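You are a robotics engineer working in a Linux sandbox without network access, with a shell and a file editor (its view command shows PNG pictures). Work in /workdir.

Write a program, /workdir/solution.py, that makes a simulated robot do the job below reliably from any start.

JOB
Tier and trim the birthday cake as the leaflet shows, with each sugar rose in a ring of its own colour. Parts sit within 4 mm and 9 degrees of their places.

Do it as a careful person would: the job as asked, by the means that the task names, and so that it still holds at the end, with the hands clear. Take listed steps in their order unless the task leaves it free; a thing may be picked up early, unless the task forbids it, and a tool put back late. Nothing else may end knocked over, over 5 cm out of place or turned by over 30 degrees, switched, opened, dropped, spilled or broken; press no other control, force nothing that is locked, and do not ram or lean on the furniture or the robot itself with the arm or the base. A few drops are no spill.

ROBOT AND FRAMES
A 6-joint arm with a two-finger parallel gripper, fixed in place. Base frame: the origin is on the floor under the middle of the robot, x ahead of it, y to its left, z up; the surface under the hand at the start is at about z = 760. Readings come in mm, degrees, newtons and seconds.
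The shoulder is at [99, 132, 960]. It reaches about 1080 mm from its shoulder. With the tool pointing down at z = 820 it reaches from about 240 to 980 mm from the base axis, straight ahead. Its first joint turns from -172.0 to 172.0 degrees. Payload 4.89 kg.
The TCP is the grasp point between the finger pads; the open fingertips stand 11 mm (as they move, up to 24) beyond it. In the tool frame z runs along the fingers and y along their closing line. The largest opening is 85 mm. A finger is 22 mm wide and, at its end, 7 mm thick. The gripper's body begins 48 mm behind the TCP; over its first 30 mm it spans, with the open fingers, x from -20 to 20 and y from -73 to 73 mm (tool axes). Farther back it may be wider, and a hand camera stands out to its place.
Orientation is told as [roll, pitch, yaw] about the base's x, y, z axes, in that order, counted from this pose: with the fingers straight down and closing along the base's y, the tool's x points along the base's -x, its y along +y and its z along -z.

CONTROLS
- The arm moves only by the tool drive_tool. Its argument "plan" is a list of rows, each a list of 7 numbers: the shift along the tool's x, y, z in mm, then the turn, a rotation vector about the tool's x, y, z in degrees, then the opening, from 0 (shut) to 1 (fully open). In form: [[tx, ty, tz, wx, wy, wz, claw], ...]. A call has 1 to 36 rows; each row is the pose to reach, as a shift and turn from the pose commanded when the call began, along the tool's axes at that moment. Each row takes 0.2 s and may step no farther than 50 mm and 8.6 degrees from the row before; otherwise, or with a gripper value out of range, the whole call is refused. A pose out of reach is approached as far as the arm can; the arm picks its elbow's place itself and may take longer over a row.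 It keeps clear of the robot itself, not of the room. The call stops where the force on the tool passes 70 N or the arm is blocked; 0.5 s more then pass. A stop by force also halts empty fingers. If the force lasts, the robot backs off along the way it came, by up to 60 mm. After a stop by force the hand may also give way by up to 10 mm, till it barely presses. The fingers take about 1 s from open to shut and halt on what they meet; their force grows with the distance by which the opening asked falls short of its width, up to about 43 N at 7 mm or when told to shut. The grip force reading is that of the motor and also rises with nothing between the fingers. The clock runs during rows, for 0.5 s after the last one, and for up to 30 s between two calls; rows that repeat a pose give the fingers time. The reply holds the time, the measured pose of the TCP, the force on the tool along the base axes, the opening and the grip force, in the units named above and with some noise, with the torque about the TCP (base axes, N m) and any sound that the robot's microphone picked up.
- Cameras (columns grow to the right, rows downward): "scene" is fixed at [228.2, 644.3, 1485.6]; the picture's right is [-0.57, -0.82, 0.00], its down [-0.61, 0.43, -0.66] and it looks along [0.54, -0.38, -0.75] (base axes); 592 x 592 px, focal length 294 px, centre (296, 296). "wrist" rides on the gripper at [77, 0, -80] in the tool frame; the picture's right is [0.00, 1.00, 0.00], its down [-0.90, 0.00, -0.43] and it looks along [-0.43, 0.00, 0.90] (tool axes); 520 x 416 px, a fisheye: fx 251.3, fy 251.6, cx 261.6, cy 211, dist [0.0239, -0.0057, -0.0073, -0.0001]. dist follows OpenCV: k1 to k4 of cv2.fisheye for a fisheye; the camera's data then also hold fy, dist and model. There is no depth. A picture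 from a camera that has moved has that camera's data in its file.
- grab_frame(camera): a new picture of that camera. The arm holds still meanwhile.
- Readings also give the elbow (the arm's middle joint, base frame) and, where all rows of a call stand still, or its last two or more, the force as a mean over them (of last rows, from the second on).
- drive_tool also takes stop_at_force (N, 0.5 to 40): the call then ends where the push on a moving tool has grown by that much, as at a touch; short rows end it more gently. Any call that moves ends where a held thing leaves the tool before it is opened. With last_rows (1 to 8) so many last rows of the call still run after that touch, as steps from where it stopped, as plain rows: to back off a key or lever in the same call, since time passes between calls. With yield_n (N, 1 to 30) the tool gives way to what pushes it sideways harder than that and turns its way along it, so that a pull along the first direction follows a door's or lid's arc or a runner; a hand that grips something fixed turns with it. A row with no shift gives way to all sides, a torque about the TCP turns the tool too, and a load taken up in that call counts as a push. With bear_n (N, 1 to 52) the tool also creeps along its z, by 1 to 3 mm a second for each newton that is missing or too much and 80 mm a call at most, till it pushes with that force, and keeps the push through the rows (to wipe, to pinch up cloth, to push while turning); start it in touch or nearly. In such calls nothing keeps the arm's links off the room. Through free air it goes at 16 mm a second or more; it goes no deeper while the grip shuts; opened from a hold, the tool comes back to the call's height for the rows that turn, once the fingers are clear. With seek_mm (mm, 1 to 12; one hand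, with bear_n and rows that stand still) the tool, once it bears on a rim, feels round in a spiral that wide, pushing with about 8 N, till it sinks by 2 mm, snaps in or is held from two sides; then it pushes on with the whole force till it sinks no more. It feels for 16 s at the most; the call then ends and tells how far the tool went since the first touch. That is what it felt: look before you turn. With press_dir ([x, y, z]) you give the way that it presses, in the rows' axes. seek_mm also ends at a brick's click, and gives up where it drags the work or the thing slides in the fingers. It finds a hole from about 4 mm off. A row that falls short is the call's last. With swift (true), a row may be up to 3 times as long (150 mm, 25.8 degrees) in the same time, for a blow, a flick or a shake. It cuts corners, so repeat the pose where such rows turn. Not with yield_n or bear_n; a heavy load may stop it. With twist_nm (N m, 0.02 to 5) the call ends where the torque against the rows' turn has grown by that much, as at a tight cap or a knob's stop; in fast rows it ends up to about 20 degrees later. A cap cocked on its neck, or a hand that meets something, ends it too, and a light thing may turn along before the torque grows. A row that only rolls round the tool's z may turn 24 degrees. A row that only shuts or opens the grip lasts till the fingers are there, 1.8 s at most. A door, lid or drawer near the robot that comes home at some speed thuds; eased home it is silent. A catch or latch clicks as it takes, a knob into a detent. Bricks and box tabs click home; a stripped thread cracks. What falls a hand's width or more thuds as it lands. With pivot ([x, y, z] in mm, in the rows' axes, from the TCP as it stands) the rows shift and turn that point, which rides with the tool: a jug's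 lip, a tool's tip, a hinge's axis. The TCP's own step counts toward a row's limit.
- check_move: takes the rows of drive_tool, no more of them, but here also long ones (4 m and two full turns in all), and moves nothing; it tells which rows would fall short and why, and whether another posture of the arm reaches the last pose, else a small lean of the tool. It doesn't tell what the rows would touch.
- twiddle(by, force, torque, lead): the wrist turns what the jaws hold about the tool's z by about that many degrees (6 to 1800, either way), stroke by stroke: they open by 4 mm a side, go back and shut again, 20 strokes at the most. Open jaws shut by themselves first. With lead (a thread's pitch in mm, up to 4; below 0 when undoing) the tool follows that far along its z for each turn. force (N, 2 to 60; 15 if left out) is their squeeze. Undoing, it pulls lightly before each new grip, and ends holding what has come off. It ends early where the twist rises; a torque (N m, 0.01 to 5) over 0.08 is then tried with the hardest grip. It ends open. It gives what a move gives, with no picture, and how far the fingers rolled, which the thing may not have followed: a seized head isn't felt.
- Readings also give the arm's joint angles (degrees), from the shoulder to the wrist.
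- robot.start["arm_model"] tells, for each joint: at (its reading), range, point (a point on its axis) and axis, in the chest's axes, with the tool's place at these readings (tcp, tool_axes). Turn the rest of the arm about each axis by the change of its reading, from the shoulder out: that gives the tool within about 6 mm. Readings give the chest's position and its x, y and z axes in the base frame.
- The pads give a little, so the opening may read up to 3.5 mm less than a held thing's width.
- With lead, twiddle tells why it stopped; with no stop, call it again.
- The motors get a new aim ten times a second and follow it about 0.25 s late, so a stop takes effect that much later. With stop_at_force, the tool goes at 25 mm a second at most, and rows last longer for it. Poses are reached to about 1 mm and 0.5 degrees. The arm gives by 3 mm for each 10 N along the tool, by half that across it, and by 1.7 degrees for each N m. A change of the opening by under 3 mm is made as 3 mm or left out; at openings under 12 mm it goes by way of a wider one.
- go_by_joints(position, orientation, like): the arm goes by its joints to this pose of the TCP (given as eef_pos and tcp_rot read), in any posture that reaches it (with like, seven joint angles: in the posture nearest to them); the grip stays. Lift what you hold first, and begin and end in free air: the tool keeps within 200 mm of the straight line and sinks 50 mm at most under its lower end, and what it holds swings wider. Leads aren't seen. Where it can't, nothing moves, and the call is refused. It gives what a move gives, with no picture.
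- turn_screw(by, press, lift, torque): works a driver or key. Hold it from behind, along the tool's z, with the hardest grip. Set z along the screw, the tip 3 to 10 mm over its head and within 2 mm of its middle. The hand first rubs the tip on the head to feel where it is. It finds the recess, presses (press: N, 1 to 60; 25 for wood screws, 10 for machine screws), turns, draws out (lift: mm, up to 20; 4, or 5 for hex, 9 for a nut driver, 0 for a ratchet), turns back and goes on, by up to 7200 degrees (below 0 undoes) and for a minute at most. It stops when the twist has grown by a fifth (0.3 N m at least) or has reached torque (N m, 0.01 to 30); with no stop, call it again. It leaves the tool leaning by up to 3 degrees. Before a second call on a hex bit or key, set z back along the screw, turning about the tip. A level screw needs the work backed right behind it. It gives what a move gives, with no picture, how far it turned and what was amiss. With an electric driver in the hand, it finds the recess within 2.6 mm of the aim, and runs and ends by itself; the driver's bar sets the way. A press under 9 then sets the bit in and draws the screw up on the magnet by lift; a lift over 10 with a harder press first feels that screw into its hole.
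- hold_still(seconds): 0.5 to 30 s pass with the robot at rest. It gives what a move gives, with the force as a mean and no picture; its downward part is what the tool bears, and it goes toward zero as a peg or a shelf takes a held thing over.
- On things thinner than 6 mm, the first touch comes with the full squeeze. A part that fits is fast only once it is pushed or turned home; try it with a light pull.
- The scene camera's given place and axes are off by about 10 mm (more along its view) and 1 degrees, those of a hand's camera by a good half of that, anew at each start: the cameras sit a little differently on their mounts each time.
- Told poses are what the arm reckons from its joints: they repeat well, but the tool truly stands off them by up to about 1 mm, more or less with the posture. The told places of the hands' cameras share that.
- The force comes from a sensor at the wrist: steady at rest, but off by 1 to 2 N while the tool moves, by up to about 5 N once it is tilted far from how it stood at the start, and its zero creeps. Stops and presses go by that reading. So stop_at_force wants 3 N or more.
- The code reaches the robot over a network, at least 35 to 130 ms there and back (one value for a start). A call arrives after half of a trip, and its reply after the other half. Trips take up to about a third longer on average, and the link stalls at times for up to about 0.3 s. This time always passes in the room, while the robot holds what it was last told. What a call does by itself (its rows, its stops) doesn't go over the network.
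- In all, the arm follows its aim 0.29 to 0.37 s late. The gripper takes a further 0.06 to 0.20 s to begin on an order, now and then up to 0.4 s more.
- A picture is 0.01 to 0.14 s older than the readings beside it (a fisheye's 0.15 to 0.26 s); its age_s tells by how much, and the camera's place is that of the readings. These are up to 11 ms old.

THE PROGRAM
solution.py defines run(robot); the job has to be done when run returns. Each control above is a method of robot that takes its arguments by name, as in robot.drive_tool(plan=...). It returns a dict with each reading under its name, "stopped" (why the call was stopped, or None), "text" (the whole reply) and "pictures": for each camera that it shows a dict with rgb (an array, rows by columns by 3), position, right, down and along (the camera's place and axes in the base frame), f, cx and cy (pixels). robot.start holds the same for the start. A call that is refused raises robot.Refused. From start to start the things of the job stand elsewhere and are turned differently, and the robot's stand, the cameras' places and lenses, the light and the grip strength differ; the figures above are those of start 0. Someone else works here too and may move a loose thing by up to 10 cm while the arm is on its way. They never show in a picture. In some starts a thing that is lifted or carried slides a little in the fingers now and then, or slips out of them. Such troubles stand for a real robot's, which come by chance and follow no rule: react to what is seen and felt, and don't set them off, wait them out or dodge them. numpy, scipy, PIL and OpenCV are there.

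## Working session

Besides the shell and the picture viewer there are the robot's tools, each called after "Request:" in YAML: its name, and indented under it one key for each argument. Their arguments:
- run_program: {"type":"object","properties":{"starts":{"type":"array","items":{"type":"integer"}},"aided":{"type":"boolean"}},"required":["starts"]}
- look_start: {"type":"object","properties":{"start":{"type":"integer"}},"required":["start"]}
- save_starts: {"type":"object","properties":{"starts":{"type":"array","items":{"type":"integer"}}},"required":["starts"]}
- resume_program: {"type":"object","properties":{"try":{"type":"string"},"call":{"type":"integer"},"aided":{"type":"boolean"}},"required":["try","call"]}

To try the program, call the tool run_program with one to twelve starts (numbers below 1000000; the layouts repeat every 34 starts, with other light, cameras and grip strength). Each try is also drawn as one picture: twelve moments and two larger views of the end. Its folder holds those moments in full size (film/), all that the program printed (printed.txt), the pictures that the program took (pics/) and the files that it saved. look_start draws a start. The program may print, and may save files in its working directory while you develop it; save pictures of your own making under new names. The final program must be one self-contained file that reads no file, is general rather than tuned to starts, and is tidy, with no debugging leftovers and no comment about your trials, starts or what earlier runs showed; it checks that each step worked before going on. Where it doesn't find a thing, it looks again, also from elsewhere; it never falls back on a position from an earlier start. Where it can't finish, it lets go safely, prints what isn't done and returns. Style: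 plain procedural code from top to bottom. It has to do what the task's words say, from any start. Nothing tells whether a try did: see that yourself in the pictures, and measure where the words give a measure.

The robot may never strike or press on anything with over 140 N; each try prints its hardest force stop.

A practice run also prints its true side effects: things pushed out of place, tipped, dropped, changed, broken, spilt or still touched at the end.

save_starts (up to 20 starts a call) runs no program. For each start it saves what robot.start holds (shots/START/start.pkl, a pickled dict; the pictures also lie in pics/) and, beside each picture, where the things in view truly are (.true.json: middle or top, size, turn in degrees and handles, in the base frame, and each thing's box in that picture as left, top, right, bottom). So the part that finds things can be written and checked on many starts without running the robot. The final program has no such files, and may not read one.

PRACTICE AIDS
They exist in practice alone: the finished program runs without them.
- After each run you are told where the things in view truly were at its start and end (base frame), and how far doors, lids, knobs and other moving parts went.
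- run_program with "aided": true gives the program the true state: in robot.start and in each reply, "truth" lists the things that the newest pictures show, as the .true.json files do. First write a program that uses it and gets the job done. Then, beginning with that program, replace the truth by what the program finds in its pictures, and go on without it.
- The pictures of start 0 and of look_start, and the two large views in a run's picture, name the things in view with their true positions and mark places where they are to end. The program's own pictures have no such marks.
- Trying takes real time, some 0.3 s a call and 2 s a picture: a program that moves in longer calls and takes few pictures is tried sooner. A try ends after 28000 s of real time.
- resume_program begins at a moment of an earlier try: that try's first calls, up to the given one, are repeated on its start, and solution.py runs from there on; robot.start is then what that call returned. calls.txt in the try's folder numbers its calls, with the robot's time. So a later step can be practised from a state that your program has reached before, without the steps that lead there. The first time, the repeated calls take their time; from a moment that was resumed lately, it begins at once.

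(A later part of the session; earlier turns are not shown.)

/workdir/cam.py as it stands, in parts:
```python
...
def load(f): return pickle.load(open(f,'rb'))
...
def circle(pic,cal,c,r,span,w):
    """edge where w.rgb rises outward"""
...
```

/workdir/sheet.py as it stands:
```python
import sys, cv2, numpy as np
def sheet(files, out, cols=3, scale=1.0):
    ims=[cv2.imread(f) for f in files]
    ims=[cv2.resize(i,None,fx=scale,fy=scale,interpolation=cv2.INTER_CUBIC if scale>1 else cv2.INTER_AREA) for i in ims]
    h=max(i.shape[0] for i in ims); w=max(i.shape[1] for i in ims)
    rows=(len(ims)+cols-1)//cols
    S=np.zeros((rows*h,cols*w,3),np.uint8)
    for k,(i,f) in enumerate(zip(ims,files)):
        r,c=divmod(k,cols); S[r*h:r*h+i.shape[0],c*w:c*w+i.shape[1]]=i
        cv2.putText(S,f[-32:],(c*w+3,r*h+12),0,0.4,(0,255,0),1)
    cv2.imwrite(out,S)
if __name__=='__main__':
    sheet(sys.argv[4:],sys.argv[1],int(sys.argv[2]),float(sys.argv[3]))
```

View /workdir/v/a.png

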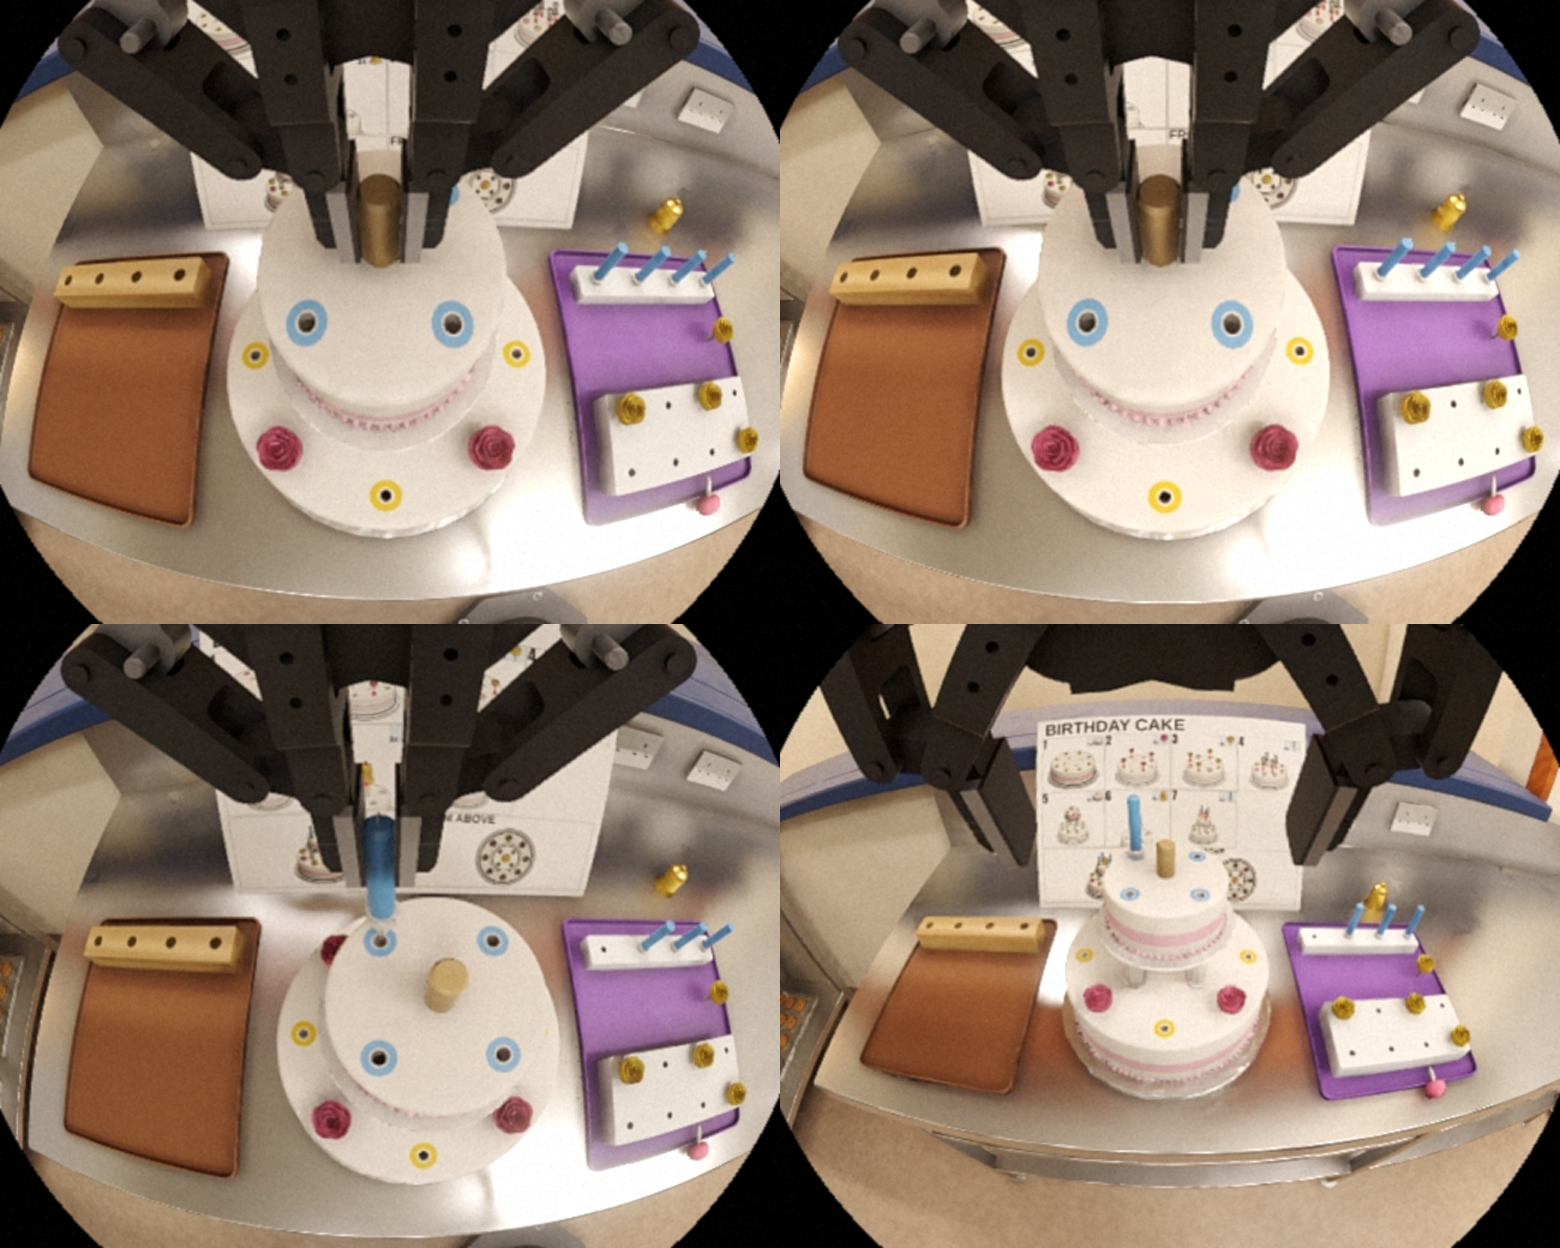

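```bash
cd /workdir; mkdir -p src; cat > src/a_head.py <<'E'
"""Tier and trim the birthday cake in the leaflet's order: pink roses, yellow roses,
pillars, top tier, bell, candles.

Lengths are in mm, angles in degrees. A hand pose is [x, y, z, yaw, tilt]: the fingers
always close along a level line, yaw is the way the hand camera faces, and a positive
tilt points the fingers that way, which brings the camera low.
"""
import cv2
import numpy as np
from scipy import ndimage
from scipy.optimize import least_squares
from scipy.spatial.transform import Rotation

cv2.setNumThreads(1)

UP = np.array([0.0, 0.0, 1.0])
FULL_OPEN = 85.0
CAMERA_AT = np.array([77.0, 0.0, -80.0])
CAMERA_LEAN = 25.5

# The arm: link lengths and the joint ranges that are used.
UPPER_ARM, FOREARM, WRIST_SIDE, WRIST_LINK, HAND_LENGTH = 425.0, 392.0, 134.0, 100.0, 242.0
JOINT_LOW = np.array([-160.0, -85.0, 14.0, -55.0, 24.0, -168.0])
JOINT_HIGH = np.array([160.0, 105.0, 158.0, 215.0, 156.0, 168.0])

# The two tiers.
CAKE_HEIGHT, CAKE_RADIUS, ROSE_CIRCLE, PILLAR_CIRCLE = 87.0, 110.0, 90.0, 46.0
TIER_HEIGHT, TIER_RADIUS, TIER_PEG, CANDLE_CIRCLE, DOWEL_HEIGHT = 66.0, 55.0, 11.0, 40.0, 30.0
PILLAR_HEIGHT = 56.0

# What is known of the robot and the bench; filled in as the job goes on.
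now = {}
world = {}


class Trouble(Exception):
    """A step did not work; the message says why."""


E
cat > src/b_geom.py <<'E'
# ---------------------------------------------------------------- geometry

def unit(v):
    v = np.asarray(v, float)
    return v / np.maximum(np.linalg.norm(v, axis=-1, keepdims=True), 1e-9)


def heading(angle):
    """Level unit vectors at these angles from the base's x."""
    a = np.radians(angle)
    return np.stack([np.cos(a), np.sin(a), np.zeros_like(a)], -1)


def bearing(v):
    return np.degrees(np.arctan2(v[..., 1], v[..., 0]))


def wrap(angle, period=360.0):
    return (angle + period / 2) % period - period / 2


def angle_between(a, b):
    return np.degrees(np.arccos(np.clip(np.sum(unit(a) * unit(b), -1), -1, 1)))


def turn_z(angle):
    return Rotation.from_euler("z", angle, degrees=True).as_matrix()


def across(axis):
    """Two unit vectors at right angles to the axis and to each other."""
    u = unit(np.cross(axis, UP if abs(axis[2]) < 0.9 else [1.0, 0.0, 0.0]))
    return u, np.cross(axis, u)


def hand_axes(pose):
    """The tool's x, y and z as columns, for one pose or for many."""
    pose = np.asarray(pose, float)
    ahead, tilt = heading(pose[..., 3]), np.radians(pose[..., 4:5])
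    x = -np.cos(tilt) * ahead - np.sin(tilt) * UP
    z = np.sin(tilt) * ahead - np.cos(tilt) * UP
    return np.stack([x, np.cross(z, x), z], -1)


def grid(*values):
    """Every combination of the values, one to a row."""
    return np.stack(np.meshgrid(*values, indexing="ij"), -1).reshape(-1, len(values)).astype(float)


# ---------------------------------------------------------------- the robot's body

def arm_posture(poses):
    """For many poses: whether the arm reaches them, and points along its wrist and forearm."""
    axes = hand_axes(poses)
    z = axes[..., 2]
    wrist = poses[:, :3] - HAND_LENGTH * z
    rel = wrist - now["shoulder"]
    flat = np.maximum(np.hypot(rel[:, 0], rel[:, 1]), WRIST_SIDE + 1)
    q1 = bearing(rel) - np.degrees(np.arcsin(WRIST_SIDE / flat))
    out, side = heading(q1), heading(q1 + 90)
    lean = np.arctan2(-np.sum(z * out, 1), -z[:, 2])
    link = np.cos(lean)[:, None] * out - np.sin(lean)[:, None] * UP
    knuckle = wrist - WRIST_LINK * link
    r, h = np.sum((knuckle - now["shoulder"]) * out, 1), knuckle[:, 2] - now["shoulder"][2]
    bend = np.arccos(np.clip((r * r + h * h - UPPER_ARM ** 2 - FOREARM ** 2) / (2 * UPPER_ARM * FOREARM), -1, 1))
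    q2 = np.arctan2(r, h) - np.arctan2(FOREARM * np.sin(bend), UPPER_ARM + FOREARM * np.cos(bend))
    roll = np.degrees(np.arctan2(np.sum(link * axes[..., 1], 1), -np.sum(link * axes[..., 0], 1)))
    roll = q1 - poses[:, 3] + wrap(roll - (q1 - poses[:, 3]))
    joints = np.column_stack([q1, np.degrees(q2), np.degrees(bend), np.degrees(q2 + bend - lean),
                              angle_between(z, side), roll])
    reached = np.all((joints > JOINT_LOW) & (joints < JOINT_HIGH), 1)
    elbow = now["shoulder"] + UPPER_ARM * (np.sin(q2)[:, None] * out + np.cos(q2)[:, None] * UP)
    end = knuckle - (WRIST_SIDE - 7) * side
    points = [wrist, wrist - 25 * z, knuckle, knuckle - 20 * link, (knuckle + end) / 2, end,
              0.8 * end + 0.2 * elbow, 0.6 * end + 0.4 * elbow]
    return reached, np.stack(points, 1)


def finger_reach(opening):
    """How far the fingertips stand beyond the TCP; they swing on a 57 mm link."""
    return np.sqrt(57.0 ** 2 - (opening / 2 - 6) ** 2) - 33.0


def finger_balls(opening):
    """Both fingers as balls [x, y, z, radius] in the tool frame."""
    y, tip = opening / 2, finger_reach(opening)
    balls = [[x, y + 3.5, tip - back, 3.5] for x in (-7.5, -2.5, 2.5, 7.5) for back in (3.5, 9.5)]
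    balls += [[x, y + 3.5, tip - back, 3.8] for x in (-7.5, 7.5) for back in (16, 23, 30)]
    balls += [[x, y + out, tip - 0.5, 0.5] for x in (-10.5, 10.5) for out in (0.5, 6.5)]
    balls += [[0, y + 6, tip - back, 6.5] for back in (14, 24)]
    balls += [[x, y + 8, tip - 42, 8.5] for x in (-11, 0, 11)]
    balls += [[x, y + 25, tip - 48, 9] for x in (-6, 6)]
    balls += [[x, y / 2 + 10, tip / 2 - 48, 10] for x in (-10, 10)]
    balls += [[x, y / 2 + 39, tip / 2 - 52, 12] for x in (-7, 7)]
    balls = np.array(balls)
    return np.vstack([balls, balls * [1, -1, 1, 1]])


def hand_balls(opening):
    """Fingers, gripper body and camera as balls in the tool frame."""
    body = [[0, y, -68, 20] for y in (-53, -27, 0, 27, 53)]
    body += [[0, 0, z, 41] for z in (-103, -130, -160, -195)]
    body += [[82, 0, -91, 27], [55, 0, -108, 16]]
    return np.vstack([finger_balls(opening), body])


# ---------------------------------------------------------------- clearance

def box(centre, half, axes):
    return "box", np.array(centre, float), np.array(half, float), axes


def rod(start, end, radius):
    return "rod", np.array(start, float), np.array(end, float), radius


def drum(top, radius, height):
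    return "drum", np.array(top, float), radius, height


def distance_to(solid, points):
    """Signed distance from the points to a box, a rod with round ends or an upright drum."""
    kind, origin, a, b = solid
    rel = points - origin
    if kind == "rod":
        line = a - origin
        share = np.clip(rel @ line / max(line @ line, 1e-6), 0, 1)
        return np.linalg.norm(rel - share[..., None] * line, axis=-1) - b
    if kind == "box":
        over = np.abs(rel @ b) - a
    else:
        over = np.stack([np.hypot(rel[..., 0], rel[..., 1]) - a, np.abs(rel[..., 2] + b / 2) - b / 2], -1)
    return np.linalg.norm(np.maximum(over, 0), axis=-1) + np.minimum(over.max(-1), 0)


def gap(poses, balls, solids, limit=40.0):
    """The least distance, up to limit, between balls that ride on the tool and the solids."""
    points = poses[:, None, :3] + balls[:, :3] @ hand_axes(poses).transpose(0, 2, 1)
    return ball_gap(points, balls[:, 3], solids, limit)


def ball_gap(points, radii, solids, limit):
    least = np.full(len(points), limit)
    middle = points.mean(0)
    spread = np.linalg.norm(points - middle, axis=-1).max(0) + radii + limit
    for solid in solids:
        near = distance_to(solid, middle) < spread
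        if near.any():
            least = np.minimum(least, (distance_to(solid, points[:, near]) - radii[near]).min(1))
    return least


def clearance(poses, opening, solids, load=None, limit=40.0):
    """The room left at each pose; very negative where the arm does not reach.

    The bulky parts, whose shape is known less well than the fingers', count as 6 mm thicker.
    """
    poses = np.atleast_2d(np.asarray(poses, float))
    reached, arm = arm_posture(poses)
    room = np.full(len(poses), -1000.0)
    if reached.any():
        balls = hand_balls(opening)
        balls[balls[:, 3] > 15, 3] += 6
        if load is not None:
            balls = np.vstack([balls, load])
        room[reached] = np.minimum(gap(poses[reached], balls, solids, limit),
                                   ball_gap(arm[reached], np.full(arm.shape[1], 62.0), solids, limit))
    return room


E
cat > src/c_move.py <<'E'
# ---------------------------------------------------------------- moving

def note_reply(reply, target=None):
    """Keep the readings, and the best guess of the pose that is now commanded."""
    position = np.array(reply["eef_pos"], float)
    axes = Rotation.from_euler("xyz", reply["tcp_rot"], degrees=True).as_matrix() @ np.diag([-1.0, 1.0, -1.0])
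    yaw = bearing(axes[:, 1]) - 90
    near_yaw = reply["joint angles"][0] - reply["joint angles"][-1]
    tilt = np.degrees(np.arctan2(-axes[2, 0], -axes[2, 2]))
    now.update(reply=reply, position=position, axes=axes, width=reply["grip_width"],
               force=np.array(reply.get("mean force", reply["ft_force"]), float),
               pose=np.array([*position, near_yaw + wrap(yaw - near_yaw), tilt]),
               aim=(position, axes))
    if target is not None and np.linalg.norm(target[:3] - position) < 1.5:
        half = Rotation.from_matrix(axes.T @ hand_axes(target)).as_rotvec() / 2
        now["aim"] = (position + target[:3]) / 2, axes @ Rotation.from_rotvec(half).as_matrix()


def steps_along(start, end, step, turn=8.0):
    """Poses from start to end, no more than step mm and turn degrees apart, eased at both ends."""
    change = end - start
    rows = max(np.linalg.norm(change[:3]) / step, np.hypot(change[3], change[4]) / turn)
    count = int(np.ceil(rows))
    weights = np.ones(max(count, 1)) if count < 3 else np.array([0.4] + [1.0] * count + [0.4])
    return start + np.cumsum(weights)[:, None] / weights.sum() * change


def send(poses, **options):
    """Drive through the poses, in as many calls as it takes. False if a call was stopped."""
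    poses = list(poses)
    while poses:
        count = min(len(poses), 36)
        while count > 1 and max(np.hypot(*(p[3:] - now["pose"][3:])) for p in poses[:count]) > 160:
            count -= 1
        part, poses = np.array(poses[:count]), poses[count:]
        position, axes = now["aim"]
        shifts = (part[:, :3] - position) @ axes
        turns = Rotation.from_matrix(axes.T @ hand_axes(part)).as_rotvec(degrees=True)
        plan = np.column_stack([shifts, turns, np.full(count, now["opening"] / FULL_OPEN)])
        reply = now["robot"].drive_tool(plan=plan.tolist(), **options)
        short = np.linalg.norm(part[-1, :3] - position) < 80
        note_reply(reply, part[-1] if short and not reply["stopped"] else None)
        if reply["stopped"] or np.linalg.norm(part[-1, :3] - now["position"]) > 12:
            return False
    return True


def move(*waypoints, step=45.0, settle=2, **options):
    """Go through the waypoints in straight lines. False if the move was stopped."""
    poses, last = [], now["pose"]
    for waypoint in waypoints:
        waypoint = np.array(waypoint, float)
        poses += list(steps_along(last, waypoint, step, 7.6))
        last = waypoint
    return send(poses + [last] * settle, **options)


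def set_fingers(opening):
    """Open or shut the fingers where the hand stands."""
    now["opening"] = float(np.clip(opening, 0, FULL_OPEN))
    aim = now["aim"]
    note_reply(now["robot"].drive_tool(plan=[[0, 0, 0, 0, 0, 0, now["opening"] / FULL_OPEN]] * 3))
    now["aim"] = aim


def raised(pose, by):
    return np.array(pose, float) + [0, 0, by, 0, 0]


E
cat > src/d_cam.py <<'E'
# ---------------------------------------------------------------- the hand camera

def take_picture():
    """A picture of the hand camera, with the hand's place beside it."""
    picture = dict(now["robot"].grab_frame(camera="wrist")["pictures"]["wrist"])
    left, _, right = np.linalg.svd(np.column_stack([picture["right"], picture["down"], picture["along"]]))
    picture.update(told_axes=left @ right, hand=(now["position"], now["axes"]), width=now["width"])
    return picture


def camera_pose(picture, mount=None):
    """The camera's true place and axes: the told ones, corrected by the error of its mount."""
    mount = now["mount"] if mount is None else mount
    told = picture["told_axes"]
    return picture["position"] + told @ mount[:3], told @ cv2.Rodrigues(np.radians(mount[3:]))[0]


def lens_factor(picture, angle):
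    k, square = picture["dist"], angle * angle
    return 1 + square * (k[0] + square * (k[1] + square * (k[2] + square * k[3])))


def project(picture, points, mount=None):
    origin, axes = camera_pose(picture, mount)
    local = (points - origin) @ axes
    flat = np.maximum(np.hypot(local[..., 0], local[..., 1]), 1e-9)
    angle = np.minimum(np.arctan2(flat, local[..., 2]), 1.6)
    scale = angle * lens_factor(picture, angle) / flat
    return np.stack([picture["cx"] + picture["f"] * scale * local[..., 0],
                     picture["cy"] + picture["fy"] * scale * local[..., 1]], -1)


def sample(image, pixels):
    """The image's values at these pixel positions; zero outside it."""
    flat = pixels.reshape(-1, 2).astype(np.float32)
    padded = np.zeros((-(-len(flat) // 256) * 256, 2), np.float32)
    padded[:len(flat)] = flat
    values = cv2.remap(image, padded.reshape(-1, 256, 2), None, cv2.INTER_LINEAR)
    return values.reshape(len(padded), -1)[:len(flat)].reshape(pixels.shape[:-1] + image.shape[2:])


def free_view(picture):
    """1 where the picture shows the bench, 0 where it shows the gripper or the lens's rim."""
    if "free" not in picture:
        free = np.zeros(picture["rgb"].shape[:2], np.uint8)
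        cv2.circle(free, (round(picture["cx"]), round(picture["cy"])), 268, 1, -1)
        free[:3], free[:, :3], free[:, -3:], free[365:] = 0, 0, 0, 0
        balls = finger_balls(picture["width"])
        position, axes = picture["hand"]
        centres = position + balls[:, :3] @ axes.T
        radii = (balls[:, 3] + 1.5) * picture["f"] / np.linalg.norm(centres - camera_pose(picture)[0], axis=1)
        pixels = project(picture, centres)
        for half in np.split(np.column_stack([pixels, radii]), 2):
            rims = half[:, None, :2] + half[:, None, 2:] * heading(np.arange(0, 360, 30))[:, :2]
            for group in (half[:, 2] > 0) & (balls[:len(half), 3] < 8), balls[:len(half), 3] > 8:
                cv2.fillConvexPoly(free, cv2.convexHull(rims[group].reshape(-1, 2).astype(np.int32)), 0)
        free[300:, :150], free[300:, -150:] = 0, 0
        picture["free"] = free.astype(np.float32)
    return picture["free"]


def view_pose(target, yaw, tilt, distance, slant):
    """The hand pose whose camera sees the target from that far, along a line slant off the vertical."""
    pose = np.array([0.0, 0.0, 0.0, yaw, tilt])
    line = np.sin(np.radians(slant)) * heading(yaw) - np.cos(np.radians(slant)) * UP
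    pose[:3] = target - distance * line - hand_axes(pose) @ CAMERA_AT
    return pose


E
cat > dev.py <<'E'
import pickle, time
def log(*a):
    with open('log.txt','a') as f: print('%.0f'%now['reply']['t'],*[np.round(x,1).tolist() if isinstance(x,np.ndarray) else round(x,2) if isinstance(x,float) else x for x in a],file=f)
E
cat > e4.py <<'E'
def snap(name):
    r=now['robot'].grab_frame(camera='wrist'); picture=dict(r['pictures']['wrist'])
    left, _, right = np.linalg.svd(np.column_stack([picture["right"], picture["down"], picture["along"]]))
    picture.update(told_axes=left @ right, hand=(now["position"], now["axes"]), width=now["width"], truth=r['truth'],q=now['reply']['joint angles'],pose=now['pose'])
    pickle.dump(picture,open(name+'.pkl','wb')); return picture
def go(p):
    ok=arm_posture(np.array([p]))[0][0]
    if ok: r=move(p,settle=3); log(p,now['pose'],r,now['reply']['stopped'])
    else: log('unreachable',p)
    return ok
def run(robot):
    now.update(robot=robot,opening=85.,shoulder=np.array([60,0,960.]),mount=np.zeros(6)); note_reply(robot.start)
    go(np.array([560,260,1130,0,-10.])); T=snap('over')['truth']
    C=np.array([t for t in T if t['name'].startswith('bottom')][0]['centre'])+[0,2,44]
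    for k,(yaw,tilt,d,s) in enumerate([(0,-15,260,0),(75,-10,190,10),(50,25,200,40),(-50,25,200,40),(-110,-10,190,10),(0,-35,200,-20)]):
        if go(view_pose(C,yaw,tilt,d,s)): snap('k%d'%k)
    if go(view_pose(C+[-60,290,-17],20,-5,230,10)): T=snap('t0')['truth']
    if go(view_pose(C+[100,287,25],30,30,190,50)): snap('p0')
    if go(view_pose(C+[100,287,25],0,25,190,42)): snap('p1')
    go(np.array([*(C+[-30,0,200]),0,0])); things={}
    for k,(o,yaw,tilt,d,s) in enumerate([([-60,-300,-70],0,-10,300,5),([130,-300,-70],0,-5,300,15),([100,-330,-70],80,5,300,25),([-70,-330,-70],80,5,300,25)]):
        if go(view_pose(C+o,yaw,tilt,d,s)):
            for t in snap('s%d'%k)['truth']: things[tuple(t['centre'])]=t
    L=[t for t in things.values() if 'rose' in t['name'] and t['tilt']>10]+[t for t in things.values() if 'rose' in t['name'] and t['tilt']<10 and t['centre'][2]!=789][:1]+[t for t in things.values() if 'bell' in t['name']]
    pickle.dump(L,open('L.pkl','wb'))
    for i,t in enumerate(L):
        c=np.array(t['centre'])
        for k,(yaw,tilt,d,s) in enumerate([(90,15,215,40),(30,-10,205,0),(-30,15,215,40)] if i%2 else [(-30,15,215,40),(30,-10,205,0),(90,15,215,40)]):
            if go(view_pose(c,yaw,tilt,d,s)): snap('r%d_%d'%(i,k))
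E
cat src/[abcd]_*.py dev.py e4.py > solution.py; cat > t6.py <<'E'
exec(open('solution.py').read())
now.update(shoulder=np.array([60,0,960.]))
import glob
for f in sorted(glob.glob('runs/007_start0/k*.pkl'))[:1]: pass
import inspect
src=inspect.getsource if 0 else None
for p in ([641.3,-30.3,1045.3,0.1,0],[497.8,26.1,949.8,0,53.9],[672.7,629.3,999.3,0,0],[600,100,1000,170,0],[600,100,1000,-160,0],[600,100,1000,-190,0]):
    print(arm_posture(np.array([p]))[0], arm_posture(np.array([p]))[1][0,[0,2,5]].round())
for d,s,t in ((215,40,15),(205,0,-10),(190,50,30),(190,10,-10),(200,40,25),(200,-20,-35)): print(view_pose(np.zeros(3),0,t,d,s).round())
E
python3 t6.py
```

```text
[ True] [[ 641.  -30. 1287.]
 [ 545.   -2. 1287.]
 [ 510. -124. 1287.]]
[False] [[ 302.   26. 1092.]
 [ 246.   55. 1015.]
 [ 188.  -58. 1015.]]
[False] [[ 673.  629. 1241.]
 [ 593.  569. 1241.]
 [ 669.  468. 1241.]]
[False] [[ 600.  100. 1242.]
 [ 500.  106. 1242.]
 [ 492.  -20. 1242.]]
[ True] [[ 600.  100. 1242.]
 [ 500.  106. 1242.]
 [ 492.  -20. 1242.]]
[False] [[ 600.  100. 1242.]
 [ 500.  106. 1242.]
 [ 492.  -20. 1242.]]
[-43.   0. 107.   0.  15.]
[ 62.   0. 113.   0. -10.]
[-39.   0.  91.   0.  30.]
[ 29.   0.  95.   0. -10.]
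[-25.   0. 113.   0.  25.]
[ 86.   0.  78.   0. -35.]
```

Request:
run_program:
  starts: [1,2,5,6,9,11,13,15]
  aided: true

```text
start 1: the program ran to its end; ended at 81 s after 47 calls; force stops 0; side effects: none; picture: runs/012_start1/film.png
truly, at the start (base frame, mm): bottom cake tier middle [600.0, 337.0, 803.0], turned -91.0 degrees; sugar rose middle [502.0, 130.0, 789.0], turned -91.0 degrees; sugar rose middle [501.0, 22.0, 789.0], turned -91.0 degrees; sugar rose middle [648.0, -47.0, 784.0], turned 87.0 degrees; sugar rose middle [783.0, 38.0, 780.0], turned 142.0 degrees; sugar rose middle [501.0, 76.0, 789.0], turned -91.0 degrees; sugar rose middle [457.0, -7.0, 792.0], turned 89.0 degrees; sugar rose middle [557.0, 129.0, 789.0], turned -91.0 degrees; sugar rose middle [725.0, -10.0, 784.0], turned 80.0 degrees; cake pillar middle [699.0, 710.0, 819.0], turned -91.0 degrees; cake pillar middle [698.0, 654.0, 819.0], turned -91.0 degrees; cake pillar middle [698.0, 598.0, 819.0], turned -91.0 degrees; cake pillar middle [697.0, 542.0, 819.0], turned -91.0 degrees; top cake tier middle [523.0, 676.0, 812.0], turned -81.0 degrees; cake bell middle [627.0, -11.0, 789.0], turned -153.0 degrees; cake candle middle [692.0, 127.0, 807.0], turned -91.0 degrees
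truly, at the end (base frame, mm): bottom cake tier middle [600.0, 337.0, 803.0], turned -91.0 degrees; sugar rose middle [502.0, 130.0, 789.0], turned -91.0 degrees; sugar rose middle [501.0, 22.0, 789.0], turned -91.0 degrees; sugar rose middle [648.0, -47.0, 784.0], turned 87.0 degrees; sugar rose middle [783.0, 38.0, 780.0], turned 142.0 degrees; sugar rose middle [501.0, 76.0, 789.0], turned -91.0 degrees; sugar rose middle [457.0, -7.0, 792.0], turned 89.0 degrees; sugar rose middle [557.0, 129.0, 789.0], turned -91.0 degrees; sugar rose middle [725.0, -10.0, 784.0], turned 80.0 degrees; cake pillar middle [699.0, 710.0, 819.0], turned -91.0 degrees; cake pillar middle [698.0, 654.0, 819.0], turned -91.0 degrees; cake pillar middle [698.0, 598.0, 819.0], turned -91.0 degrees; cake pillar middle [697.0, 542.0, 819.0], turned -91.0 degrees; top cake tier middle [523.0, 676.0, 812.0], turned -81.0 degrees; cake bell middle [627.0, -11.0, 789.0], turned -153.0 degrees; cake candle middle [692.0, 127.0, 807.0], turned -91.0 degrees

start 2: the program ran to its end; ended at 86 s after 49 calls; force stops 0; side effects: none; picture: runs/012_start2/film.png
truly, at the start (base frame, mm): bottom cake tier middle [670.0, 337.0, 803.0], turned -91.0 degrees; sugar rose middle [573.0, 130.0, 789.0], turned -91.0 degrees; sugar rose middle [571.0, 22.0, 789.0], turned -91.0 degrees; sugar rose middle [533.0, 114.0, 777.0], turned -89.0 degrees; sugar rose middle [842.0, -36.0, 780.0], turned -144.0 degrees; sugar rose middle [572.0, 76.0, 789.0], turned -91.0 degrees; sugar rose middle [481.0, -63.0, 780.0], turned -87.0 degrees; sugar rose middle [628.0, 129.0, 789.0], turned -91.0 degrees; sugar rose middle [843.0, 50.0, 780.0], turned -133.0 degrees; cake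 pillar middle [770.0, 710.0, 819.0], turned -91.0 degrees; cake pillar middle [769.0, 654.0, 819.0], turned -91.0 degrees; cake pillar middle [769.0, 598.0, 819.0], turned -91.0 degrees; cake pillar middle [768.0, 542.0, 819.0], turned -91.0 degrees; top cake tier middle [629.0, 607.0, 812.0], turned -91.0 degrees; cake bell middle [706.0, -7.0, 789.0], turned -80.0 degrees; cake candle middle [763.0, 127.0, 807.0], turned -91.0 degrees
truly, at the end (base frame, mm): bottom cake tier middle [670.0, 337.0, 803.0], turned -91.0 degrees; sugar rose middle [573.0, 130.0, 789.0], turned -91.0 degrees; sugar rose middle [571.0, 22.0, 789.0], turned -91.0 degrees; sugar rose middle [533.0, 114.0, 777.0], turned -89.0 degrees; sugar rose middle [842.0, -36.0, 780.0], turned -144.0 degrees; sugar rose middle [572.0, 76.0, 789.0], turned -91.0 degrees; sugar rose middle [481.0, -63.0, 780.0], turned -87.0 degrees; sugar rose middle [628.0, 129.0, 789.0], turned -91.0 degrees; sugar rose middle [843.0, 50.0, 780.0], turned -133.0 degrees; cake pillar middle [770.0, 710.0, 819.0], turned -91.0 degrees; cake pillar middle [769.0, 654.0, 819.0], turned -91.0 degrees; cake pillar middle [769.0, 598.0, 819.0], turned -91.0 degrees; cake bell middle [706.0, -7.0, 789.0], turned -80.0 degrees; cake candle middle [763.0, 127.0, 807.0], turned -91.0 degrees; cake candle middle [762.0, 73.0, 807.0], turned -91.0 degrees; cake candle middle [761.0, 19.0, 807.0], turned -91.0 degrees

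start 5: the program ran to its end; ended at 89 s after 51 calls; force stops 0; side effects: none; picture: runs/012_start5/film.png
truly, at the start (base frame, mm): bottom cake tier middle [741.0, 195.0, 803.0], turned -91.0 degrees; sugar rose middle [648.0, -26.0, 789.0], turned -89.0 degrees; sugar rose middle [580.0, -218.0, 780.0], turned 178.0 degrees; sugar rose middle [703.0, -80.0, 789.0], turned -89.0 degrees; sugar rose middle [704.0, -188.0, 789.0], turned -89.0 degrees; sugar rose middle [563.0, -97.0, 780.0], turned -151.0 degrees; sugar rose middle [760.0, -171.0, 784.0], turned 48.0 degrees; sugar rose middle [703.0, -26.0, 789.0], turned -89.0 degrees; sugar rose middle [928.0, -137.0, 780.0], turned 66.0 degrees; cake pillar middle [841.0, 569.0, 819.0], turned -91.0 degrees; cake pillar middle [840.0, 513.0, 819.0], turned -91.0 degrees; cake pillar middle [839.0, 457.0, 819.0], turned -91.0 degrees; cake pillar middle [839.0, 401.0, 819.0], turned -91.0 degrees; top cake tier middle [664.0, 549.0, 812.0], turned 31.0 degrees; cake bell middle [790.0, -104.0, 789.0], turned 77.0 degrees; cake candle middle [838.0, -24.0, 807.0], turned -89.0 degrees
truly, at the end (base frame, mm): bottom cake tier middle [741.0, 195.0, 803.0], turned -91.0 degrees; sugar rose middle [648.0, -26.0, 789.0], turned -89.0 degrees; sugar rose middle [580.0, -218.0, 780.0], turned 178.0 degrees; sugar rose middle [703.0, -80.0, 789.0], turned -89.0 degrees; sugar rose middle [704.0, -188.0, 789.0], turned -89.0 degrees; sugar rose middle [563.0, -97.0, 780.0], turned -151.0 degrees; sugar rose middle [760.0, -171.0, 784.0], turned 48.0 degrees; sugar rose middle [703.0, -26.0, 789.0], turned -89.0 degrees; sugar rose middle [928.0, -137.0, 780.0], turned 66.0 degrees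; cake pillar middle [841.0, 569.0, 819.0], turned -91.0 degrees; cake pillar middle [840.0, 513.0, 819.0], turned -91.0 degrees; cake pillar middle [839.0, 457.0, 819.0], turned -91.0 degrees; cake pillar middle [839.0, 401.0, 819.0], turned -91.0 degrees; top cake tier middle [664.0, 549.0, 812.0], turned 31.0 degrees; cake bell middle [790.0, -104.0, 789.0], turned 77.0 degrees; cake candle middle [838.0, -24.0, 807.0], turned -89.0 degrees

start 6: the program ran to its end; ended at 81 s after 47 calls; force stops 0; side effects: none; picture: runs/012_start6/film.png
truly, at the start (base frame, mm): bottom cake tier middle [635.0, 301.0, 803.0], turned -91.0 degrees; sugar rose middle [537.0, 86.0, 789.0], turned -92.0 degrees; sugar rose middle [532.0, -22.0, 789.0], turned -92.0 degrees; sugar rose middle [589.0, 30.0, 789.0], turned -92.0 degrees; sugar rose middle [469.0, -72.0, 780.0], turned -73.0 degrees; sugar rose middle [534.0, 32.0, 789.0], turned -92.0 degrees; sugar rose middle [783.0, 43.0, 780.0], turned -63.0 degrees; sugar rose middle [592.0, 84.0, 789.0], turned -92.0 degrees; sugar rose middle [650.0, -32.0, 784.0], turned -109.0 degrees; cake pillar middle [734.0, 675.0, 819.0], turned -91.0 degrees; cake pillar middle [734.0, 619.0, 819.0], turned -91.0 degrees; cake pillar middle [733.0, 563.0, 819.0], turned -91.0 degrees; cake pillar middle [732.0, 507.0, 819.0], turned -91.0 degrees; top cake tier middle [517.0, 627.0, 811.0], turned 96.0 degrees; cake bell middle [811.0, -36.0, 785.0], turned -40.0 degrees; cake candle middle [727.0, 78.0, 807.0], turned -92.0 degrees
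truly, at the end (base frame, mm): bottom cake tier middle [635.0, 301.0, 803.0], turned -91.0 degrees; sugar rose middle [537.0, 86.0, 789.0], turned -92.0 degrees; sugar rose middle [532.0, -22.0, 789.0], turned -92.0 degrees; sugar rose middle [589.0, 30.0, 789.0], turned -92.0 degrees; sugar rose middle [469.0, -72.0, 780.0], turned -73.0 degrees; sugar rose middle [534.0, 32.0, 789.0], turned -92.0 degrees; sugar rose middle [783.0, 43.0, 780.0], turned -63.0 degrees; sugar rose middle [592.0, 84.0, 789.0], turned -92.0 degrees; sugar rose middle [650.0, -32.0, 784.0], turned -109.0 degrees; cake pillar middle [734.0, 675.0, 819.0], turned -91.0 degrees; cake pillar middle [734.0, 619.0, 819.0], turned -91.0 degrees; cake pillar middle [733.0, 563.0, 819.0], turned -91.0 degrees; cake pillar middle [732.0, 507.0, 819.0], turned -91.0 degrees; top cake tier middle [517.0, 627.0, 811.0], turned 96.0 degrees; cake bell middle [811.0, -36.0, 785.0], turned -40.0 degrees; cake candle middle [727.0, 78.0, 807.0], turned -92.0 degrees

start 9: the program ran to its end; ended at 92 s after 53 calls; force stops 0; side effects: none; picture: runs/012_start9/film.png
truly, at the start (base frame, mm): bottom cake tier middle [600.0, 337.0, 803.0], turned -91.0 degrees; sugar rose middle [502.0, 130.0, 789.0], turned -91.0 degrees; sugar rose middle [422.0, 53.0, 780.0], turned 154.0 degrees; sugar rose middle [448.0, -2.0, 780.0], turned 126.0 degrees; sugar rose middle [631.0, -39.0, 784.0], turned -145.0 degrees; sugar rose middle [794.0, 51.0, 780.0], turned 175.0 degrees; sugar rose middle [416.0, -27.0, 780.0], turned -127.0 degrees; sugar rose middle [557.0, 129.0, 789.0], turned -91.0 degrees; sugar rose middle [777.0, -48.0, 780.0], turned -20.0 degrees; cake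 pillar middle [699.0, 710.0, 819.0], turned -91.0 degrees; cake pillar middle [699.0, 654.0, 819.0], turned -91.0 degrees; cake pillar middle [698.0, 598.0, 819.0], turned -91.0 degrees; cake pillar middle [697.0, 542.0, 819.0], turned -91.0 degrees; top cake tier middle [558.0, 607.0, 812.0], turned -91.0 degrees; cake bell middle [612.0, 21.0, 789.0], turned 175.0 degrees; cake candle middle [692.0, 127.0, 807.0], turned -91.0 degrees
truly, at the end (base frame, mm): bottom cake tier middle [600.0, 337.0, 803.0], turned -91.0 degrees; sugar rose middle [502.0, 130.0, 789.0], turned -91.0 degrees; sugar rose middle [422.0, 53.0, 780.0], turned 154.0 degrees; sugar rose middle [448.0, -2.0, 780.0], turned 126.0 degrees; sugar rose middle [631.0, -39.0, 784.0], turned -145.0 degrees; sugar rose middle [794.0, 51.0, 780.0], turned 175.0 degrees; sugar rose middle [416.0, -27.0, 780.0], turned -127.0 degrees; sugar rose middle [557.0, 129.0, 789.0], turned -91.0 degrees; sugar rose middle [777.0, -48.0, 780.0], turned -20.0 degrees; cake pillar middle [699.0, 710.0, 819.0], turned -91.0 degrees; cake pillar middle [699.0, 654.0, 819.0], turned -91.0 degrees; cake pillar middle [698.0, 598.0, 819.0], turned -91.0 degrees; cake pillar middle [697.0, 542.0, 819.0], turned -91.0 degrees; top cake tier middle [558.0, 607.0, 812.0], turned -91.0 degrees; cake bell middle [612.0, 21.0, 789.0], turned 175.0 degrees; cake candle middle [692.0, 127.0, 807.0], turned -91.0 degrees

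start 11: the program ran to its end; ended at 99 s after 59 calls; force stops 0; side effects: none; picture: runs/012_start11/film.png
truly, at the start (base frame, mm): bottom cake tier middle [600.0, 195.0, 803.0], turned -91.0 degrees; sugar rose middle [502.0, -12.0, 789.0], turned -91.0 degrees; sugar rose middle [501.0, -120.0, 789.0], turned -91.0 degrees; sugar rose middle [556.0, -66.0, 789.0], turned -91.0 degrees; sugar rose middle [802.0, -189.0, 780.0], turned -160.0 degrees; sugar rose middle [456.0, -67.0, 775.0], turned 97.0 degrees; sugar rose middle [460.0, -195.0, 777.0], turned 85.0 degrees; sugar rose middle [557.0, -12.0, 789.0], turned -91.0 degrees; sugar rose middle [595.0, -169.0, 784.0], turned 75.0 degrees; cake pillar middle [699.0, 569.0, 819.0], turned -91.0 degrees; cake pillar middle [698.0, 513.0, 819.0], turned -91.0 degrees; cake pillar middle [698.0, 457.0, 819.0], turned -91.0 degrees; cake pillar middle [697.0, 401.0, 819.0], turned -91.0 degrees; top cake tier middle [521.0, 545.0, 812.0], turned -45.0 degrees; cake bell middle [624.0, -94.0, 789.0], turned -91.0 degrees; cake candle middle [692.0, -14.0, 807.0], turned -91.0 degrees
truly, at the end (base frame, mm): bottom cake tier middle [600.0, 195.0, 803.0], turned -91.0 degrees; sugar rose middle [502.0, -12.0, 789.0], turned -91.0 degrees; sugar rose middle [501.0, -120.0, 789.0], turned -91.0 degrees; sugar rose middle [556.0, -66.0, 789.0], turned -91.0 degrees; sugar rose middle [802.0, -189.0, 780.0], turned -160.0 degrees; sugar rose middle [456.0, -67.0, 775.0], turned 97.0 degrees; sugar rose middle [460.0, -195.0, 777.0], turned 85.0 degrees; sugar rose middle [557.0, -12.0, 789.0], turned -91.0 degrees; sugar rose middle [595.0, -169.0, 784.0], turned 75.0 degrees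; cake pillar middle [699.0, 569.0, 819.0], turned -91.0 degrees; cake pillar middle [698.0, 513.0, 819.0], turned -91.0 degrees; cake pillar middle [698.0, 457.0, 819.0], turned -91.0 degrees; cake pillar middle [697.0, 401.0, 819.0], turned -91.0 degrees; top cake tier middle [521.0, 545.0, 812.0], turned -45.0 degrees; cake bell middle [624.0, -94.0, 789.0], turned -91.0 degrees; cake candle middle [692.0, -14.0, 807.0], turned -91.0 degrees

start 13: the program ran to its end; ended at 98 s after 57 calls; force stops 1, the hardest at 94 N; side effects: none; picture: runs/012_start13/film.png
truly, at the start (base frame, mm): bottom cake tier middle [600.0, 337.0, 803.0], turned -91.0 degrees; sugar rose middle [502.0, 130.0, 789.0], turned -91.0 degrees; sugar rose middle [876.0, 8.0, 773.0], turned 103.0 degrees; sugar rose middle [556.0, 75.0, 789.0], turned -91.0 degrees; sugar rose middle [779.0, 14.0, 780.0], turned -167.0 degrees; sugar rose middle [612.0, 39.0, 784.0], turned -73.0 degrees; sugar rose middle [424.0, -39.0, 780.0], turned 169.0 degrees; sugar rose middle [557.0, 129.0, 789.0], turned -91.0 degrees; sugar rose middle [556.0, 21.0, 789.0], turned -91.0 degrees; cake pillar middle [699.0, 710.0, 819.0], turned -91.0 degrees; cake pillar middle [699.0, 654.0, 819.0], turned -91.0 degrees; cake pillar middle [698.0, 598.0, 819.0], turned -91.0 degrees; cake pillar middle [697.0, 542.0, 819.0], turned -91.0 degrees; top cake tier middle [558.0, 607.0, 812.0], turned -91.0 degrees; cake bell middle [615.0, -42.0, 789.0], turned 47.0 degrees; cake candle middle [692.0, 127.0, 807.0], turned -91.0 degrees
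truly, at the end (base frame, mm): bottom cake tier middle [600.0, 337.0, 803.0], turned -91.0 degrees; sugar rose middle [502.0, 130.0, 789.0], turned -91.0 degrees; sugar rose middle [876.0, 8.0, 773.0], turned 103.0 degrees; sugar rose middle [556.0, 75.0, 789.0], turned -91.0 degrees; sugar rose middle [779.0, 14.0, 780.0], turned -167.0 degrees; sugar rose middle [612.0, 39.0, 784.0], turned -73.0 degrees; sugar rose middle [424.0, -39.0, 780.0], turned 169.0 degrees; sugar rose middle [557.0, 129.0, 789.0], turned -91.0 degrees; sugar rose middle [556.0, 21.0, 789.0], turned -91.0 degrees; cake pillar middle [699.0, 710.0, 819.0], turned -91.0 degrees; cake pillar middle [699.0, 654.0, 819.0], turned -91.0 degrees; cake pillar middle [698.0, 598.0, 819.0], turned -91.0 degrees; cake pillar middle [697.0, 542.0, 819.0], turned -91.0 degrees; top cake tier middle [558.0, 607.0, 812.0], turned -91.0 degrees; cake bell middle [615.0, -42.0, 789.0], turned 47.0 degrees; cake candle middle [692.0, 127.0, 807.0], turned -91.0 degrees

start 15: the program ran to its end; ended at 94 s after 53 calls; force stops 0; side effects: none; picture: runs/012_start15/film.png
truly, at the start (base frame, mm): bottom cake tier middle [599.0, 337.0, 803.0], turned -91.0 degrees; sugar rose middle [502.0, 130.0, 789.0], turned -91.0 degrees; sugar rose middle [763.0, -122.0, 780.0], turned -128.0 degrees; sugar rose middle [420.0, -50.0, 780.0], turned -12.0 degrees; sugar rose middle [446.0, 103.0, 780.0], turned 169.0 degrees; sugar rose middle [447.0, 4.0, 780.0], turned -167.0 degrees; sugar rose middle [601.0, -45.0, 784.0], turned -58.0 degrees; sugar rose middle [557.0, 129.0, 789.0], turned -91.0 degrees; sugar rose middle [556.0, 21.0, 789.0], turned -91.0 degrees; cake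 pillar middle [699.0, 710.0, 819.0], turned -91.0 degrees; cake pillar middle [698.0, 654.0, 819.0], turned -91.0 degrees; cake pillar middle [698.0, 598.0, 819.0], turned -91.0 degrees; cake pillar middle [697.0, 542.0, 819.0], turned -91.0 degrees; top cake tier middle [553.0, 712.0, 812.0], turned -133.0 degrees; cake bell middle [790.0, 18.0, 785.0], turned -149.0 degrees; cake candle middle [692.0, 127.0, 807.0], turned -91.0 degrees
truly, at the end (base frame, mm): bottom cake tier middle [599.0, 337.0, 803.0], turned -91.0 degrees; sugar rose middle [502.0, 130.0, 789.0], turned -91.0 degrees; sugar rose middle [763.0, -122.0, 780.0], turned -128.0 degrees; sugar rose middle [420.0, -50.0, 780.0], turned -12.0 degrees; sugar rose middle [446.0, 103.0, 780.0], turned 169.0 degrees; sugar rose middle [447.0, 4.0, 780.0], turned -167.0 degrees; sugar rose middle [601.0, -45.0, 784.0], turned -58.0 degrees; sugar rose middle [557.0, 129.0, 789.0], turned -91.0 degrees; sugar rose middle [556.0, 21.0, 789.0], turned -91.0 degrees; cake pillar middle [699.0, 710.0, 819.0], turned -91.0 degrees; cake pillar middle [698.0, 654.0, 819.0], turned -91.0 degrees; cake pillar middle [698.0, 598.0, 819.0], turned -91.0 degrees; cake pillar middle [697.0, 542.0, 819.0], turned -91.0 degrees; top cake tier middle [553.0, 712.0, 812.0], turned -133.0 degrees; cake bell middle [790.0, 18.0, 785.0], turned -149.0 degrees; cake candle middle [692.0, 127.0, 807.0], turned -91.0 degrees
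```

```bash
cd /workdir; ls -d runs/012*; grep -h -E 'unreach|False' runs/012*/log.txt | cut -c1-200 | head -20; python3 sheet.py v/a.png 4 1 $(for s in 1 5 9 13; do for n in s0 s1 s2 s3; do python3 -c "
import pickle,cv2
cv2.imwrite('/tmp/$s$n.png',pickle.load(open('runs/012_start$s/$n.pkl','rb'))['rgb'][::-1,::-1,::-1])"; echo /tmp/$s$n.png; done; done)
```

```text
runs/012_start1
runs/012_start11
runs/012_start13
runs/012_start15
runs/012_start2
runs/012_start5
runs/012_start6
runs/012_start9
55 unreachable [929.6, 39.0, 885.8, 30.0, -10.0]
59 [876.0, -35.1, 880.4, 90.0, 15.0] [856.8, -39.8, 879.3, 78.3, 18.3] False stopped in row 19: the force on the tool passed its limit at 94 N (the readings are from after the stop); the commanded pos
20 unreachable [755.6, 339.0, 925.2, 0.0, -35.0]
20 unreachable [638.0, 639.2, 970.1, 20.0, -5.0]
21 unreachable [826.6, 197.0, 925.2, 0.0, -35.0]
```

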